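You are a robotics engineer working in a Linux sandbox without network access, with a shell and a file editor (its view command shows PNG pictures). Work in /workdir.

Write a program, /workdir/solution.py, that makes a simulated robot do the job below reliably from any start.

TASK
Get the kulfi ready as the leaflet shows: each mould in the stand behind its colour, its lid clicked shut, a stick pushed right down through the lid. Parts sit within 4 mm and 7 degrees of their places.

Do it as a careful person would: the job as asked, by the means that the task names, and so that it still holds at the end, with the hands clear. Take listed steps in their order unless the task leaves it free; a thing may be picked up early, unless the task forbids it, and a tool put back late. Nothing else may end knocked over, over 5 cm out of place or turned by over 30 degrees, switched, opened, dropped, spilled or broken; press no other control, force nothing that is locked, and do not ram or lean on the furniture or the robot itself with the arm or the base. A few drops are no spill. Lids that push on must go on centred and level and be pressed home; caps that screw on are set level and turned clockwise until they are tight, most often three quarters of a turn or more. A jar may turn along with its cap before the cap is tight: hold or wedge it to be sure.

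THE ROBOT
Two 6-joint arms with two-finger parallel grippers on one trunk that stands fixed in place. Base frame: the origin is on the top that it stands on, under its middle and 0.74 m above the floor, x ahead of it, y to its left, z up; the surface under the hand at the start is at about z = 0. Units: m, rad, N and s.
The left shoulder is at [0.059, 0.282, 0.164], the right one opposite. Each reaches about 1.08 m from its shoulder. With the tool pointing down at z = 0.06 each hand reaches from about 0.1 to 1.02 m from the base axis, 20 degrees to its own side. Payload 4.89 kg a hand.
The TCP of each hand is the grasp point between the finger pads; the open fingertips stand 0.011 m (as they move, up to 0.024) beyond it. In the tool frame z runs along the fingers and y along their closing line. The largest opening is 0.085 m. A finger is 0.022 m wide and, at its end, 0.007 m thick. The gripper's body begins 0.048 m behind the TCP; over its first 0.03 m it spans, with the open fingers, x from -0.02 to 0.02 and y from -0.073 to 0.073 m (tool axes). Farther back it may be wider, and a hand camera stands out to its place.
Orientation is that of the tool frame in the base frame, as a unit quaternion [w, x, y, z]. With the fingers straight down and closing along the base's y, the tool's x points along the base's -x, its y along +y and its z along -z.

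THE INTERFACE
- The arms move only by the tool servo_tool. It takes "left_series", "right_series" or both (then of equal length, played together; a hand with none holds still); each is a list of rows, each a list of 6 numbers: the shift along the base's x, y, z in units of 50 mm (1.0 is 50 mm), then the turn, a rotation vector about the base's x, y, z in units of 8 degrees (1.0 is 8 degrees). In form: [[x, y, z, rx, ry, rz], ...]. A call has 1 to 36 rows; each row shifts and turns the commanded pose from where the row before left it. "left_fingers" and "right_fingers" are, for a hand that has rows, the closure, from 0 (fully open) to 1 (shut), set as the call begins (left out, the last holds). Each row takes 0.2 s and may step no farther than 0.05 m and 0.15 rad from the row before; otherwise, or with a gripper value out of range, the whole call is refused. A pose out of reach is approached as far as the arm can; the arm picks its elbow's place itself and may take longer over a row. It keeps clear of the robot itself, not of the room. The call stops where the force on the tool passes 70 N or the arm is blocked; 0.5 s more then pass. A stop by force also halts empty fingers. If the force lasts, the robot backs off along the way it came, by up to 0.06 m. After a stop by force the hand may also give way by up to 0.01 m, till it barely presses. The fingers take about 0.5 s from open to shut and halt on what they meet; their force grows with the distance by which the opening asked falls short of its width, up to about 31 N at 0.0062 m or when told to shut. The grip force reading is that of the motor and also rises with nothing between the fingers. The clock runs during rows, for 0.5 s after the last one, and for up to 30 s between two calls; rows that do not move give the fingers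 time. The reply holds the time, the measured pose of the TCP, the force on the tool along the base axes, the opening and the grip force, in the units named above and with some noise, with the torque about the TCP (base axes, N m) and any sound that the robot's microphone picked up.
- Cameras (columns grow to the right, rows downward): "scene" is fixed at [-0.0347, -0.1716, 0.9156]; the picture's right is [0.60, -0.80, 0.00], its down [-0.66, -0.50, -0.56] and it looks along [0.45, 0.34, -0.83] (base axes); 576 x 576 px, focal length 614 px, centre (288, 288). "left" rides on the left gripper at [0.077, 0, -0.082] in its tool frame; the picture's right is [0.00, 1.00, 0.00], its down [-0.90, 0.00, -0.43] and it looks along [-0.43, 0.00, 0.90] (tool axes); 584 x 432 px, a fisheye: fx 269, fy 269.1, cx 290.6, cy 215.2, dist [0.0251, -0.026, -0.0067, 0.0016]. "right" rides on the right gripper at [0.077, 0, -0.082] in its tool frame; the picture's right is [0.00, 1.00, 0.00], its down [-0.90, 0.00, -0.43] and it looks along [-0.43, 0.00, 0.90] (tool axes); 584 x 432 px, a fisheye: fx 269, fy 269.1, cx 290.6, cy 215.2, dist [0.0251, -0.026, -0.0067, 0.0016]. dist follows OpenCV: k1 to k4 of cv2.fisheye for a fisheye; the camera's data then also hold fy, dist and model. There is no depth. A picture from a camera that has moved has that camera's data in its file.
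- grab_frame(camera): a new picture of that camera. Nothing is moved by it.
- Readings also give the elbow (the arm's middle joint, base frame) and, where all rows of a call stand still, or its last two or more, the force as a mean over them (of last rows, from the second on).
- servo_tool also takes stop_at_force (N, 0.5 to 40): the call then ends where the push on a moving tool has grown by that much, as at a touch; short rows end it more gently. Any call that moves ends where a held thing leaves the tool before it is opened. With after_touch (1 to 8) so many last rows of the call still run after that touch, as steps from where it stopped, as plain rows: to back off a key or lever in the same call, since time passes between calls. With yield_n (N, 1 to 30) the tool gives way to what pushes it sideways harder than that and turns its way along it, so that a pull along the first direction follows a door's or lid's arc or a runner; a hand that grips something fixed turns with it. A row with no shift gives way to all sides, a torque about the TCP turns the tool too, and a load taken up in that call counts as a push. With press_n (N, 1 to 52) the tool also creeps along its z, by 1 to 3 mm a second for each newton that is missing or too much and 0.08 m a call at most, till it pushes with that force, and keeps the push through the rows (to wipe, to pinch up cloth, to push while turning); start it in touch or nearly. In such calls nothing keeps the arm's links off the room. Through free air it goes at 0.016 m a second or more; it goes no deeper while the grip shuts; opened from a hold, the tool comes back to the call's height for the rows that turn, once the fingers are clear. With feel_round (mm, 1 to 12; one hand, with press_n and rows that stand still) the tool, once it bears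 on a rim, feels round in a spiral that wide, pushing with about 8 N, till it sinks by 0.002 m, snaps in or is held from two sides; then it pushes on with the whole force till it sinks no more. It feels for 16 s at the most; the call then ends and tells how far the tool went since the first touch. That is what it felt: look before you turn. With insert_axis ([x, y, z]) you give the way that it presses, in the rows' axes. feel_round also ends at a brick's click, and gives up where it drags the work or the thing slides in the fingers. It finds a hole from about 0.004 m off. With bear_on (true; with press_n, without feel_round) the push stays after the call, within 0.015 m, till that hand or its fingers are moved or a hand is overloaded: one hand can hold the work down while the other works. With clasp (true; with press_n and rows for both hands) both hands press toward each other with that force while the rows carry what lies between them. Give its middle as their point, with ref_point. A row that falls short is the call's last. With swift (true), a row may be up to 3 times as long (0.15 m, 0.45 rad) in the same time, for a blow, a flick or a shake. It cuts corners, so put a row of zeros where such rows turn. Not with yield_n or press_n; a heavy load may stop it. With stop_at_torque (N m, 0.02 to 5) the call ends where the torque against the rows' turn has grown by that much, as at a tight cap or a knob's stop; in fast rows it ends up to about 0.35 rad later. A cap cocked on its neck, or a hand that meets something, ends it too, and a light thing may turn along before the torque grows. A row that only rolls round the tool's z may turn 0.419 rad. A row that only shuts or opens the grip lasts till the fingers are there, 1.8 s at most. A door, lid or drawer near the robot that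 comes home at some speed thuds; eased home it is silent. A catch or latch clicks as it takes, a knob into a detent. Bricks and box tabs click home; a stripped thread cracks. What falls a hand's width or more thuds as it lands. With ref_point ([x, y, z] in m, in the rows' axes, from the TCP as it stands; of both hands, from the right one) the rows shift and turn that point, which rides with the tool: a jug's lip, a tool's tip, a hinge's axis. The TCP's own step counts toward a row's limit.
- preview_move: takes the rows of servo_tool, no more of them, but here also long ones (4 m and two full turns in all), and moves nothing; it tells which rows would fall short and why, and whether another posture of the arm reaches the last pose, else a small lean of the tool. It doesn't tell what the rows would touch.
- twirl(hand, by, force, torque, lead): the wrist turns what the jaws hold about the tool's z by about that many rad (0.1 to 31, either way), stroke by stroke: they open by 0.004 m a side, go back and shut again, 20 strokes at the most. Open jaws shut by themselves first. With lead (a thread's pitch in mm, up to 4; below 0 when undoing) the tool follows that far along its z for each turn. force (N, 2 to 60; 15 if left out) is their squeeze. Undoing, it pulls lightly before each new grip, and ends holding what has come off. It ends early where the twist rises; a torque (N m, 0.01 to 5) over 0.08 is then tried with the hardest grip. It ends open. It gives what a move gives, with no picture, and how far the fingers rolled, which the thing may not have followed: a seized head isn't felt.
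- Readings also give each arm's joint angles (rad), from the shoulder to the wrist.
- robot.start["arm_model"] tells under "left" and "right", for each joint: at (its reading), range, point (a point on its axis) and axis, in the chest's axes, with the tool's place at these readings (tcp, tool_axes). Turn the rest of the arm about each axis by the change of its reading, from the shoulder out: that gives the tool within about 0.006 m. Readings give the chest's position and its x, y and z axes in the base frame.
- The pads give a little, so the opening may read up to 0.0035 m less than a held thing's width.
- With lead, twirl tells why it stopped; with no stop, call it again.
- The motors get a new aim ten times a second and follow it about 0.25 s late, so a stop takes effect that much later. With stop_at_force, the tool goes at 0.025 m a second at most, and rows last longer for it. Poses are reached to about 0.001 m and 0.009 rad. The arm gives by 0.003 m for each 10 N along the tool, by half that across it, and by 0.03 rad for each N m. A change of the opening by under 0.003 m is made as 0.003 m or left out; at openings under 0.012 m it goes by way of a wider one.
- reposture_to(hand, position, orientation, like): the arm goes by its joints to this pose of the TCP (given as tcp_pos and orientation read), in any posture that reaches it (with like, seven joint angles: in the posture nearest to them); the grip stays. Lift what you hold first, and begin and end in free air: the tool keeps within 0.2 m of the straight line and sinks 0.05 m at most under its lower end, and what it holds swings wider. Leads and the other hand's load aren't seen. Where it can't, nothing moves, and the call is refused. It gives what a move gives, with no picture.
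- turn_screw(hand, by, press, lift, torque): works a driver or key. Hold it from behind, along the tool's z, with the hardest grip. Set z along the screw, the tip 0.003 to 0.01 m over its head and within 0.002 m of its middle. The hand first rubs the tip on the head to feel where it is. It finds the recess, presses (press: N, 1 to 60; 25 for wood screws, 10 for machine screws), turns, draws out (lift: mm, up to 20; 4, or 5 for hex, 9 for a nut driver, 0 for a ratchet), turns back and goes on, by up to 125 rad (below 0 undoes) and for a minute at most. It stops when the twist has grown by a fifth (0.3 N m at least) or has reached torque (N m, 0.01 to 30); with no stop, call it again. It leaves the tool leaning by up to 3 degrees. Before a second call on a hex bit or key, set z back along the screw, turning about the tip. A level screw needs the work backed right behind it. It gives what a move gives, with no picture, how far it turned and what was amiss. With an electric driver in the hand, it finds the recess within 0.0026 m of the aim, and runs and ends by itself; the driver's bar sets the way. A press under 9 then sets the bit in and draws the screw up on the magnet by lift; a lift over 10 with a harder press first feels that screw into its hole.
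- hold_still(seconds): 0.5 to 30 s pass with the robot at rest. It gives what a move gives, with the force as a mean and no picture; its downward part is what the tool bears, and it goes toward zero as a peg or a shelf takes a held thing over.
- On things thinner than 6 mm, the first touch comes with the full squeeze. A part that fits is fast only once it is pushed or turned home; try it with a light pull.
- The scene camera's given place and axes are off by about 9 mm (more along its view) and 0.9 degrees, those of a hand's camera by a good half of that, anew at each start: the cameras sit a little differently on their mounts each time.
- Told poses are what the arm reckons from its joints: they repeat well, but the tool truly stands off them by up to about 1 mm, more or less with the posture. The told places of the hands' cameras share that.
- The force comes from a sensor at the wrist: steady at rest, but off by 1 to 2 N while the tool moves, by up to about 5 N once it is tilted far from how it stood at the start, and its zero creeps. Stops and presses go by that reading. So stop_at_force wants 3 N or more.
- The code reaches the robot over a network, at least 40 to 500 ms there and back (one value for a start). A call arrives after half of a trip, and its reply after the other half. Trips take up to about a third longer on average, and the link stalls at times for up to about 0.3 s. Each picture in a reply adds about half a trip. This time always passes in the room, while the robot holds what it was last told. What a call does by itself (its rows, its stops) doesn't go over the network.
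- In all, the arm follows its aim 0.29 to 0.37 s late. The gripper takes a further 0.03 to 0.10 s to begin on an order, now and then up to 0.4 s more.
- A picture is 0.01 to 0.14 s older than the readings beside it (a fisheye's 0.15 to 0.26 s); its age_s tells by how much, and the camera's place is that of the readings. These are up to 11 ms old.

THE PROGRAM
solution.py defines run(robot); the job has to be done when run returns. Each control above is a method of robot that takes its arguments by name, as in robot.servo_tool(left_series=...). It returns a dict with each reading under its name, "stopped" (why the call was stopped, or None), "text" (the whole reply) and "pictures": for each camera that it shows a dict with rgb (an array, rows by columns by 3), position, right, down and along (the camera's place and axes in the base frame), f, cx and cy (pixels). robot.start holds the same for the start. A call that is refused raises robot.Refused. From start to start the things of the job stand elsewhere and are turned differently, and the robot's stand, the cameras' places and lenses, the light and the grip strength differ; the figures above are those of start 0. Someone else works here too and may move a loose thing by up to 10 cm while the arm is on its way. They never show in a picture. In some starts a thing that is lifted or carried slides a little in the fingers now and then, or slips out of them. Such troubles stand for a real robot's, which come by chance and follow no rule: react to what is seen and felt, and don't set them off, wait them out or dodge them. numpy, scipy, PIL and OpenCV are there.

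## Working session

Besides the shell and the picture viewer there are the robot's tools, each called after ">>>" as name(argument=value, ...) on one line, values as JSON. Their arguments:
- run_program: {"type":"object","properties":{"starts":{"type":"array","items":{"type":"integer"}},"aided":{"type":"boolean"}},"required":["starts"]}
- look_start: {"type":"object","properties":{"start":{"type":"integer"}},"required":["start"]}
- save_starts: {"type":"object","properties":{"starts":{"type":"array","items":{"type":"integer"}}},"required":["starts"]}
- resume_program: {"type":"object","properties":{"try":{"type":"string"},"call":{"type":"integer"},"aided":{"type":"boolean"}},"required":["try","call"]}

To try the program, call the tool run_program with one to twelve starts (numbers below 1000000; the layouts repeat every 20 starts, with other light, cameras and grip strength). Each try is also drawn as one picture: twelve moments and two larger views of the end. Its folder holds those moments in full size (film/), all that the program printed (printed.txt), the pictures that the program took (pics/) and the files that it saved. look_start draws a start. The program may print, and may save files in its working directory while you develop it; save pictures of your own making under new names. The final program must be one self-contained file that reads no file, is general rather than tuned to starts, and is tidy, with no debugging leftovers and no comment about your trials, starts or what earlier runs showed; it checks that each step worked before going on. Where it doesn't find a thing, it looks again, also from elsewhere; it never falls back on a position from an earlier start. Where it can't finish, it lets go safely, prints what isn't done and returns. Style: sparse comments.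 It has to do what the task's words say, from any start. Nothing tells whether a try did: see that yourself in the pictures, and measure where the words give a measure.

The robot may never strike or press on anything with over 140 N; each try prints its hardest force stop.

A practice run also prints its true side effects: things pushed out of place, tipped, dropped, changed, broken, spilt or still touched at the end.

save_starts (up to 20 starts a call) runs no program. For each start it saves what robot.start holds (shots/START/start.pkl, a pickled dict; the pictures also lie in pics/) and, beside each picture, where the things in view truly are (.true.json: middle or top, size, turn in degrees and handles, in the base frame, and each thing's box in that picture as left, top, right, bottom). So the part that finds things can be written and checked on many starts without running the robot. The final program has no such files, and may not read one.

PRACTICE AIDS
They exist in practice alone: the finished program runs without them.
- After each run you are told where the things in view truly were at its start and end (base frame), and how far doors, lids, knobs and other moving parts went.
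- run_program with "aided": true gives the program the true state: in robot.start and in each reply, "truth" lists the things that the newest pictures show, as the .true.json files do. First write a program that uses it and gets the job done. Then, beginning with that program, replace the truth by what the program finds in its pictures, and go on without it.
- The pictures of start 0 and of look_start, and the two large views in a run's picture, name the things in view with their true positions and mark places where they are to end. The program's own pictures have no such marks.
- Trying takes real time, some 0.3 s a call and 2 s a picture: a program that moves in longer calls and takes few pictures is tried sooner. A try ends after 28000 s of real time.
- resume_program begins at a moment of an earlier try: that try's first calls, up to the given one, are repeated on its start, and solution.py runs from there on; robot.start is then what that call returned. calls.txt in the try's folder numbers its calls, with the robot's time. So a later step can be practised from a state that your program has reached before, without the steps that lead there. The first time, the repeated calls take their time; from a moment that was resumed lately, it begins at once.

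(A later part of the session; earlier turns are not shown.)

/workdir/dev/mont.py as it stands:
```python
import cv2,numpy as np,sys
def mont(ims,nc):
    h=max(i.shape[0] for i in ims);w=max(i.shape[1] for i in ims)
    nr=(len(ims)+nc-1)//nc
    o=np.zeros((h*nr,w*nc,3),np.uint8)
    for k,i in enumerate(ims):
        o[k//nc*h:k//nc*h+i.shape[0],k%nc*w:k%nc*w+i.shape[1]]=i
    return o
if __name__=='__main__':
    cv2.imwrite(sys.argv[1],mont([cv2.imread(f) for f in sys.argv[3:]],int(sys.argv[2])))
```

View /workdir/dev/m1.png

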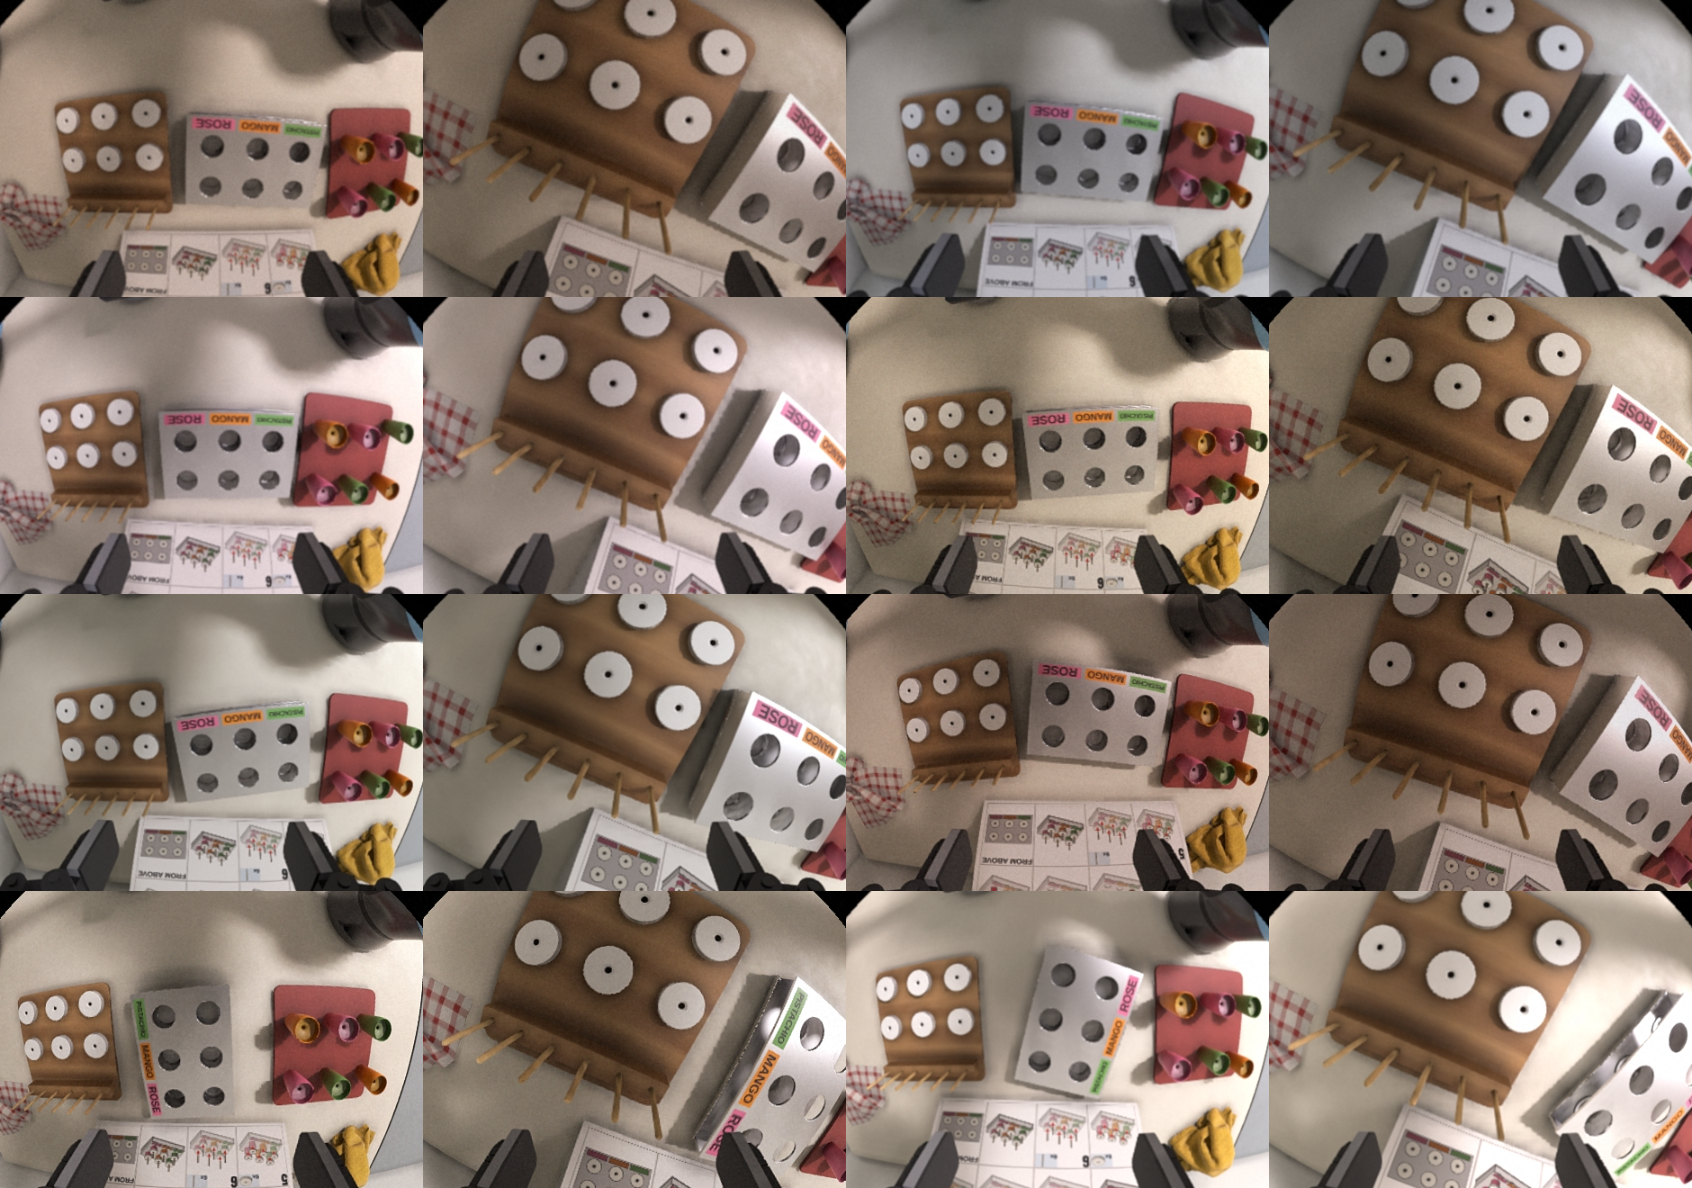

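```bash
cd /workdir; mkdir -p src; cat > src/10_model.py <<'E'
"""Kulfi job: moulds into the stand, lids clicked shut, sticks pushed down. The left arm works by its hand camera."""
from collections import namedtuple
from itertools import permutations, product

import cv2
import numpy as np
from scipy import ndimage
from scipy.optimize import least_squares
from scipy.spatial.transform import Rotation

Shape = namedtuple("Shape", "top_radius foot_radius length")
MOULD = Shape(0.021, 0.0135, 0.074)
LID = Shape(0.024, 0.024, 0.013)
STICK = Shape(0.0025, 0.0025, 0.110)
COLOURS = ("green", "orange", "pink")
SHAPES = {"green": MOULD, "orange": MOULD, "pink": MOULD, "lid": LID, "stick": STICK}

BOARD_Z, PLATE_Z, HOLDER_Z = 0.009, 0.044, 0.034
SEATED_RIM_Z, SHUT_LID_Z, SUNK_STICK_Z = 0.082, 0.085, 0.138
LID_HOLE_DEPTH = 0.0015
PLATE_HALF = np.array([0.118, 0.080])
COLUMNS, ROWS, HOLE_RADIUS = (-0.075, 0.0, 0.075), (0.045, -0.027), 0.019
LABEL_ROW, LABEL_HALF = -0.065, np.array([0.034, 0.009])

UP = np.array([0.0, 0.0, 1.0])
DOWN = np.diag([-1.0, 1.0, -1.0])
OPEN = 0.085
WORK_AREA = np.array([[0.04, -0.42], [0.62, 0.72]])


def unit(v):
    return v / (np.linalg.norm(v, axis=-1, keepdims=True) + 1e-12)


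def turn(rotvec):
    return Rotation.from_rotvec(rotvec).as_matrix()


def swing(a, b):
    """The rotation vector of the shortest turn from direction a to direction b."""
    normal = np.cross(a, b)
    return unit(normal) * np.arctan2(np.linalg.norm(normal), a @ b)


def heading(angle):
    return np.stack([np.cos(angle), np.sin(angle), np.zeros_like(angle)], -1)


def at_height(point, z):
    return np.array([point[0], point[1], z])


def apart(a, b):
    return float(np.hypot(a[0] - b[0], a[1] - b[1]))


def ramp(value, low, high):
    return np.clip((value - low) / (high - low), 0, 1)


def grid(low, high, step, z):
    x, y = np.meshgrid(np.arange(low[0], high[0], step), np.arange(low[1], high[1], step), indexing="ij")
    return np.stack([x, y, np.full_like(x, z)], -1)


class Part:
    """A mould, lid or stick: the middle of its top and its axis from foot to top."""

    def __init__(self, kind, top, axis=UP, score=0.0):
        self.kind, self.shape, self.score = kind, SHAPES[kind], score
        self.top, self.axis = np.array(top, float), unit(np.array(axis, float))

    @property
    def foot(self):
        return self.top - self.axis * self.shape.length

    @property
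    def middle(self):
        return self.top - self.axis * self.shape.length / 2

    @property
    def tilt(self):
        return float(np.degrees(np.arccos(np.clip(self.axis[2], -1, 1))))

    def carried(self, position, rotation):
        return Part(self.kind, position + rotation @ self.top, rotation @ self.axis, self.score)

    def relative(self, position, rotation):
        return Part(self.kind, (self.top - position) @ rotation, self.axis @ rotation, self.score)

    def distance(self, points):
        offset = points - self.foot
        along = offset @ self.axis
        across = np.sqrt(np.maximum((offset ** 2).sum(-1) - along ** 2, 0))
        top, foot, length = self.shape
        side = across - np.interp(along, [0, length], [foot, top])
        end = np.abs(along - length / 2) - length / 2
        return np.hypot(np.maximum(side, 0), np.maximum(end, 0)) + np.minimum(np.maximum(side, end), 0)

    def surface(self, count=12):
        side = unit(np.cross(self.axis, [0.6, 0.7, 0.39]))
        angle = np.linspace(0, 2 * np.pi, count, endpoint=False)[:, None]
        ring = np.cos(angle) * side + np.sin(angle) * np.cross(self.axis, side)
        top, foot, length = self.shape
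        levels = np.linspace(0, 1, int(length / 0.02) + 2)
        return np.concatenate([self.foot + self.axis * length * s + ring * (foot + (top - foot) * s) for s in levels])


class Box:
    def __init__(self, x, y, yaw, half, height):
        self.pose, self.half, self.height = np.array([x, y, yaw]), np.array(half), height

    @property
    def middle(self):
        return at_height(self.pose, self.height)

    def distance(self, points):
        local = (points - at_height(self.pose, 0.0)) @ turn(UP * self.pose[2])
        excess = np.abs(local) - [*self.half, self.height]
        return np.linalg.norm(np.maximum(excess, 0), axis=-1) + np.minimum(excess.max(-1), 0)


class Stand(Box):
    """The stand, with the colours of its labels along its own x."""

    def __init__(self, pose, colours, score=0.0):
        super().__init__(*pose, PLATE_HALF, PLATE_Z)
        self.colours, self.score = tuple(colours), score

    def place(self, slot, z):
        colour, row = slot
        local = np.array([[COLUMNS[self.colours.index(colour)], ROWS[row]]])
        return at_height(on_plate(self.pose[None], local)[0, 0], z)


def on_plate(poses, local):
    c, s = np.cos(poses[:, 2:]), np.sin(poses[:, 2:])
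    x = poses[:, :1] + c * local[:, 0] - s * local[:, 1]
    y = poses[:, 1:2] + s * local[:, 0] + c * local[:, 1]
    return np.stack([x, y, np.full_like(x, PLATE_Z)], -1)


def fingertip(gap):
    """How far the fingertips stand beyond the TCP; the fingers swing on 57 mm links."""
    return np.sqrt(0.0572 ** 2 - (gap / 2 - 0.0055) ** 2) - 0.0329


def finger_blocks(gap):
    """Corner pairs of blocks in the tool frame that cover one finger and half of the palm."""
    inner, tip = gap / 2, fingertip(gap)
    return np.array([
        [[-0.011, inner, tip - 0.038], [0.011, inner + 0.0075, tip]],
        [[-0.009, inner, tip - 0.040], [0.009, inner + 0.014, tip - 0.012]],
        [[-0.018, inner - 0.002, tip - 0.056], [0.018, inner + 0.028, tip - 0.036]],
        [[-0.020, inner / 2, -0.060], [0.020, max(inner + 0.031, 0.048), tip - 0.054]],
        [[-0.020, 0.0, -0.095], [0.020, max(inner + 0.031, 0.066), -0.050]],
    ])
E
cat > src/20_vision.py <<'E'


# ---------------------------------------------------------------- pictures

class View:
    """A picture of the hand camera, white-balanced, with the camera's pose corrected by the mount's error."""

    def __init__(self, picture, mount, gain, tcp, rotation, gap):
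        self.picture, self.tcp, self.rotation, self.gap = picture, tcp, rotation, gap
        self.told = Rotation.from_matrix(np.array([picture[k] for k in ("right", "down", "along")]).T).as_matrix()
        self.focal = np.array([picture["f"], picture["fy"]])
        self.centre = np.array([picture["cx"], picture["cy"]])
        self.aim(mount)
        self.develop(gain)

    def aim(self, mount):
        self.eye = self.picture["position"] + self.told @ mount[:3]
        self.axes = self.told @ turn(mount[3:])

    def develop(self, gain):
        raw = self.picture["rgb"].astype(np.float32) * np.float32(gain / 255)
        self.rgb = cv2.GaussianBlur(raw, (0, 0), 0.7)
        self.tints = {}
        self.free = np.zeros(raw.shape[:2], np.float32)
        cv2.circle(self.free, tuple(int(c) for c in self.centre), int(1.04 * self.focal[0]), 1.0, -1)
        for (low, high), side in product(finger_blocks(self.gap), (1, -1)):
            corners = np.array(list(product(*zip(low - 0.001, high + 0.001)))) * [1, side, 1]
            self.cover(self.tcp + corners @ self.rotation.T)
        self.cover(self.tcp + np.array(list(product((-0.03, 0.04), (-0.04, 0.04), (-0.1, -0.075)))) @ self.rotation.T)

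    def cover(self, points):
        cv2.fillConvexPoly(self.free, cv2.convexHull(self.project(points).round().astype(np.int32)), 0.0)

    def without(self, parts):
        """This view with the pixels of the given parts left out."""
        view = object.__new__(View)
        view.__dict__.update(self.__dict__, free=self.free.copy())
        for part in parts:
            view.cover(part.surface(24))
        view.free = cv2.erode(view.free, np.ones((3, 3)))
        return view

    def project(self, points):
        local = (points - self.eye) @ self.axes
        radius = np.hypot(local[..., 0], local[..., 1]) + 1e-9
        angle = np.minimum(np.arctan2(radius, local[..., 2]), 1.4)
        bent = angle * np.polyval([*self.picture["dist"][::-1], 1.0], angle * angle)
        return local[..., :2] * (bent / radius)[..., None] * self.focal + self.centre

    @staticmethod
    def pixels(image, uv):
        flat = np.ascontiguousarray(uv, np.float32).reshape(-1, 2)
        padded = np.pad(flat, ((0, -len(flat) % 1024), (0, 0))).reshape(-1, 1024, 2)
        values = cv2.remap(image, padded, None, cv2.INTER_LINEAR)
        return values.reshape(-1, *image.shape[2:])[:len(flat)].reshape(uv.shape[:-1] + image.shape[2:])

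    def sample(self, image, points):
        return self.pixels(image, self.project(points))

    def tint(self, kind):
        """How much each pixel looks like that kind of part, from 0 to 1."""
        if kind not in self.tints:
            hue, saturation, value = cv2.split(cv2.cvtColor(cv2.GaussianBlur(self.rgb, (0, 0), 0.7), cv2.COLOR_RGB2HSV))
            if kind == "lid":
                tint = ramp(saturation, 0.3, 0.08) * ramp(value, 0.12, 0.3)
            else:
                middle, full, none, pale, rich = TINTS[kind]
                tint = ramp(np.abs((hue - middle + 180) % 360 - 180), none, full)
                tint *= ramp(saturation, pale, rich) * ramp(value, 0.02, 0.06)
            self.tints[kind] = tint.astype(np.float32)
        return self.tints[kind]

    def step(self, uv, normals, reach):
        """The strength of the colour step across an outline, from 0 to 1."""
        a, b = self.pixels(self.rgb, uv + reach * normals), self.pixels(self.rgb, uv - reach * normals)
        change = np.linalg.norm(a - b, axis=-1) / (0.15 + np.linalg.norm(a + b, axis=-1) / 2)
        return change / (change + 0.12 * np.sqrt(reach))


# hue's middle, its full and its outer half-width, the saturations at which it starts and fully counts
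TINTS = {"green": (100, 28, 48, 0.08, 0.2), "orange": (30, 9, 17, 0.38, 0.7), "pink": (332, 15, 24, 0.1, 0.22),
         "stick": (35, 8, 16, 0.2, 0.4)}


def maximise(score, start, spread, rounds=10, count=160):
    """Cross-entropy search for the best parameters near the start; score rates a batch of them."""
    random = np.random.default_rng(0)
    mean, covariance = np.array(start, float), np.diag(np.square(spread))
    for _ in range(rounds):
        trials = mean + random.standard_normal((count, len(mean))) @ np.linalg.cholesky(covariance).T
        trials[0] = mean
        best = trials[np.argsort(-score(trials))[:count // 8]]
        weights = np.linspace(2, 0.1, len(best))
        weights /= weights.sum()
        covariance = 0.2 * covariance + 0.8 * (best - mean).T * weights @ (best - mean)
        mean = weights @ best
    return mean


def weighted(values, weights):
    return (values * weights).sum(-1) / (weights.sum(-1) + 1e-9)


def outline(view, shape, tops, axes, count=32):
    """Pixels, outward normals and weights of the silhouette and of the inner edges, for a batch of poses."""
    top_radius, foot_radius, length = shape
    sight = view.eye - tops
    above = (sight * axes).sum(-1, keepdims=True)
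    across = sight - above * axes
    near = unit(across + 1e-7)
    side = np.cross(axes, near)
    cone = (top_radius + (top_radius - foot_radius) / length * above) / np.linalg.norm(across + 1e-7, axis=-1)[:, None]
    limit = np.arccos(np.clip(cone, -1, 1))
    angle = (np.arange(count) + 0.5) * 2 * np.pi / count - np.pi
    ring = np.cos(angle)[:, None] * near[:, None] + np.sin(angle)[:, None] * side[:, None]
    wall = np.abs(angle) < limit
    feet = tops - length * axes
    pieces = []
    for centres, radius, faces in ((tops, top_radius, above > 0), (feet, foot_radius, above < -length)):
        uv = view.project(centres[:, None] + radius * ring)
        pieces.append((uv, (np.roll(uv, -1, 1) - np.roll(uv, 1, 1)) / 2, wall ^ faces, wall & faces))
    share = np.linspace(0.1, 0.9, 3 + int(count * length / 0.4))[:, None]
    for sign in (1, -1):
        out = np.cos(limit) * near + sign * np.sin(limit) * side
        uv = view.project((tops + top_radius * out)[:, None] * share + (feet + foot_radius * out)[:, None] * (1 - share))
        shown = np.broadcast_to(np.abs(cone) < 1, uv.shape[:2])
        pieces.append((uv, np.gradient(uv, axis=1), shown, np.zeros_like(shown)))
    uv, tangents, outer, inner = (np.concatenate(p, 1) for p in zip(*pieces))
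    lengths = np.linalg.norm(tangents, axis=-1) + 1e-9
    normals = tangents[..., ::-1] * [1, -1] / lengths[..., None]
    normals *= np.sign(((uv - view.project((tops + feet) / 2)[:, None]) * normals).sum(-1, keepdims=True))
    return uv, normals, lengths * outer, lengths * inner


def rate(view, kind, tops, axes, reach, colour=0.5, count=32):
    """How well each pose fits the picture, by its colour's border and by its edges; and how much of it shows."""
    uv, normals, outer, inner = outline(view, SHAPES[kind], tops, np.broadcast_to(axes, tops.shape), count)
    free = view.pixels(view.free, uv)
    score = 0.0
    if colour > 0:
        tint = view.tint(kind)
        border = view.pixels(tint, uv - (reach + 0.5) * normals) - view.pixels(tint, uv + (reach + 0.5) * normals)
        score = colour * weighted(border, outer * free)
    if colour < 1:
        score = score + (1 - colour) * weighted(view.step(uv, normals, reach), (outer + inner) * free)
    shown = weighted(free, outer)
    return score * ramp(shown, 0.15, 0.4), shown


def fit(views, part, moves, tilts=(), colour=0.3):
    """Refits a part; moves and tilts are the shifts and the turns about its top that it may have made."""
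    moves, tilts = np.reshape(moves, (-1, 3)), np.reshape(tilts, (-1, 3))

    def poses(x):
        return part.top + x[:, :len(moves)] @ moves, Rotation.from_rotvec(x[:, len(moves):] @ tilts).apply(part.axis)

    def score(x, reach, share):
        return np.mean([rate(v, part.kind, *poses(x), reach, share, 40)[0] for v in views], 0)

    size = len(moves) + len(tilts)
    x = maximise(lambda x: score(x, 2.5, colour) - 0.002 * (x ** 2).sum(1), np.zeros(size), np.ones(size), 2 + size)
    x = maximise(lambda x: score(x, 1.0, colour / 2), x, np.full(size, 0.2), 3 + size)[None]
    tops, axes = poses(x)
    return Part(part.kind, tops[0], axes[0], float(score(x, 2.0, colour)[0]))


def level(size):
    return np.eye(3)[:2] * size


def strongest(parts, spacing, most):
    kept = []
    for part in sorted(parts, key=lambda p: -p.score):
        if len(kept) < most and all(apart(part.middle, other.middle) > spacing for other in kept):
            kept.append(part)
    return kept


# ---------------------------------------------------------------- the stand

def find_stand(view, colours=None):
    """The stand by its three labels in a row and by the grey plate behind them."""
    step = 0.003
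    points = grid(*WORK_AREA, step, PLATE_Z)
    uv = view.project(points)
    free = view.pixels(view.free, uv)
    maps = {kind: cv2.blur(view.pixels(view.tint(kind), uv) * free, (3, 3)) for kind in (*COLOURS, "lid")}
    plate = [(x, y) for x in (-0.112, -0.0375, 0.0375, 0.112) for y in (-0.045, -0.02, 0.009, 0.04, 0.07)]
    plate += [(x, -0.05) for x in COLUMNS]

    def mean_at(image, local, yaw):
        shifts = on_plate(np.array([[0, 0, yaw]]), np.array(local))[0, :, :2] / step
        return np.mean([np.roll(image, (-round(i), -round(j)), (0, 1)) for i, j in shifts], 0)

    best = Stand(np.zeros(3), COLOURS, -1.0)
    for yaw in np.radians(np.arange(0, 360, 4)):
        grey = mean_at(maps["lid"], plate, yaw)
        labels = {}
        for order in [colours] if colours else permutations(COLOURS):
            for kind, x in zip(order, COLUMNS):
                if (kind, x) not in labels:
                    strip = [(x + d, LABEL_ROW) for d in (-0.027, -0.009, 0.009, 0.027)]
                    labels[kind, x] = mean_at(maps[kind], strip, yaw)
            total = np.cbrt(np.prod([labels[key] + 0.02 for key in zip(order, COLUMNS)], 0)) * grey
            i, j = np.unravel_index(total.argmax(), total.shape)
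            if total[i, j] > best.score:
                best = Stand([*points[i, j, :2], yaw], order, float(total[i, j]))
    return best
E
cat > dev/lib.py <<'E'
import glob,sys,pickle,time
sys.path.insert(0,'/workdir/dev')
from mont import mont
for f in sorted(glob.glob('/workdir/src/[1-8]*.py')): exec(compile(open(f).read(),f,'exec'))
np.set_printoptions(precision=2,suppress=True,linewidth=200)
def mkview(d,mount=np.zeros(6),gain=np.ones(3),gap=None):
    return View(d['pictures']['left'],mount,gain,d['tcp'],d['R'],gap if gap is not None else d.get('w',0.085))
def bgr(v,s=1): return cv2.resize((np.clip(v.rgb,0,1)*255).astype(np.uint8)[:,:,::-1],None,fx=s,fy=s,interpolation=cv2.INTER_CUBIC)
def dots(im,uv,s=1,c=(0,255,255),r=1):
    for p in uv.reshape(-1,2): cv2.circle(im,tuple(int(round(((x+0.5)*s-0.5)*8)) for x in p),r*8,c,-1,cv2.LINE_AA,3)
def draw(im,v,part,s=1,c=(0,255,255)):
    uv,n,o,i=outline(v,part.shape,part.top[None],part.axis[None]); dots(im,uv[(o+i)>0],s,c)
E
cat > dev/t5.py <<'E'
from lib import *
fix=np.r_[np.array([3.519,-1.286,1.947])/1e3,np.radians([0.033,0.054,0.459])]
log=pickle.load(open('runs/004_start0/log.pkl','rb'))
ims=[]
for k,g,part in [(0,0.0644,Part('green',[0.398,0.467,0.083])),(4,0.042,Part('green',[0.374,0.272,0.176])),(9,0.0665,Part('lid',[0.339,0.019,0.022])),(13,0.048,Part('lid',[0.3755,0.2725,0.1295])),(17,0.0636,Part('lid',[0.3755,0.2725,0.085])),(22,0.0053,Part('stick',[0.3753,0.2732,0.228]))]:
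    v=mkview(log[k],fix,np.array([0.97,1.01,1.02]),g); t=time.time()
    p=fit([v],part,np.eye(3)*0.003,level(0.05)); p2=fit([v],part,level(0.003)); print(k,p.top*1e3,p.tilt,p.score,p2.top*1e3,p2.score,time.time()-t)
    im=bgr(v,2); e=cv2.Canny((cv2.resize(v.free,None,fx=2,fy=2)*255).astype(np.uint8),100,200); im[e>0]=(255,0,0); draw(im,v,p2,2); ims.append(im[250:864,300:880])
cv2.imwrite('dev/m1.png',mont(ims,3))
E
python3 dev/t5.py
```

```text
0 [401.15 467.07  79.06] 3.9125390553749693 0.6540649430531933 [397.45 468.3   83.  ] 0.5933633360461962 0.09664130210876465
4 [375.28 272.83 176.49] 2.370531895951424 0.6536718983841792 [374.33 273.28 176.  ] 0.583231880254898 0.09503912925720215
9 [340.18  19.76  21.64] 1.7953966961998538 0.7783340333950635 [339.91  19.56  22.  ] 0.7701548731134655 0.08566570281982422
13 [375.13 273.55 128.77] 3.396351507752621 0.4770375825219609 [374.64 273.3  129.5 ] 0.4467553787373186 0.08713531494140625
17 [376.17 273.34  83.92] 1.2230269241988314 0.4543515274844306 [375.64 273.21  85.  ] 0.45051021357878646 0.08715295791625977
22 [377.02 273.58 226.2 ] 1.282529520833515 0.7675304568591023 [378.22 273.22 228.  ] 0.7623403745709462 0.09954142570495605
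```

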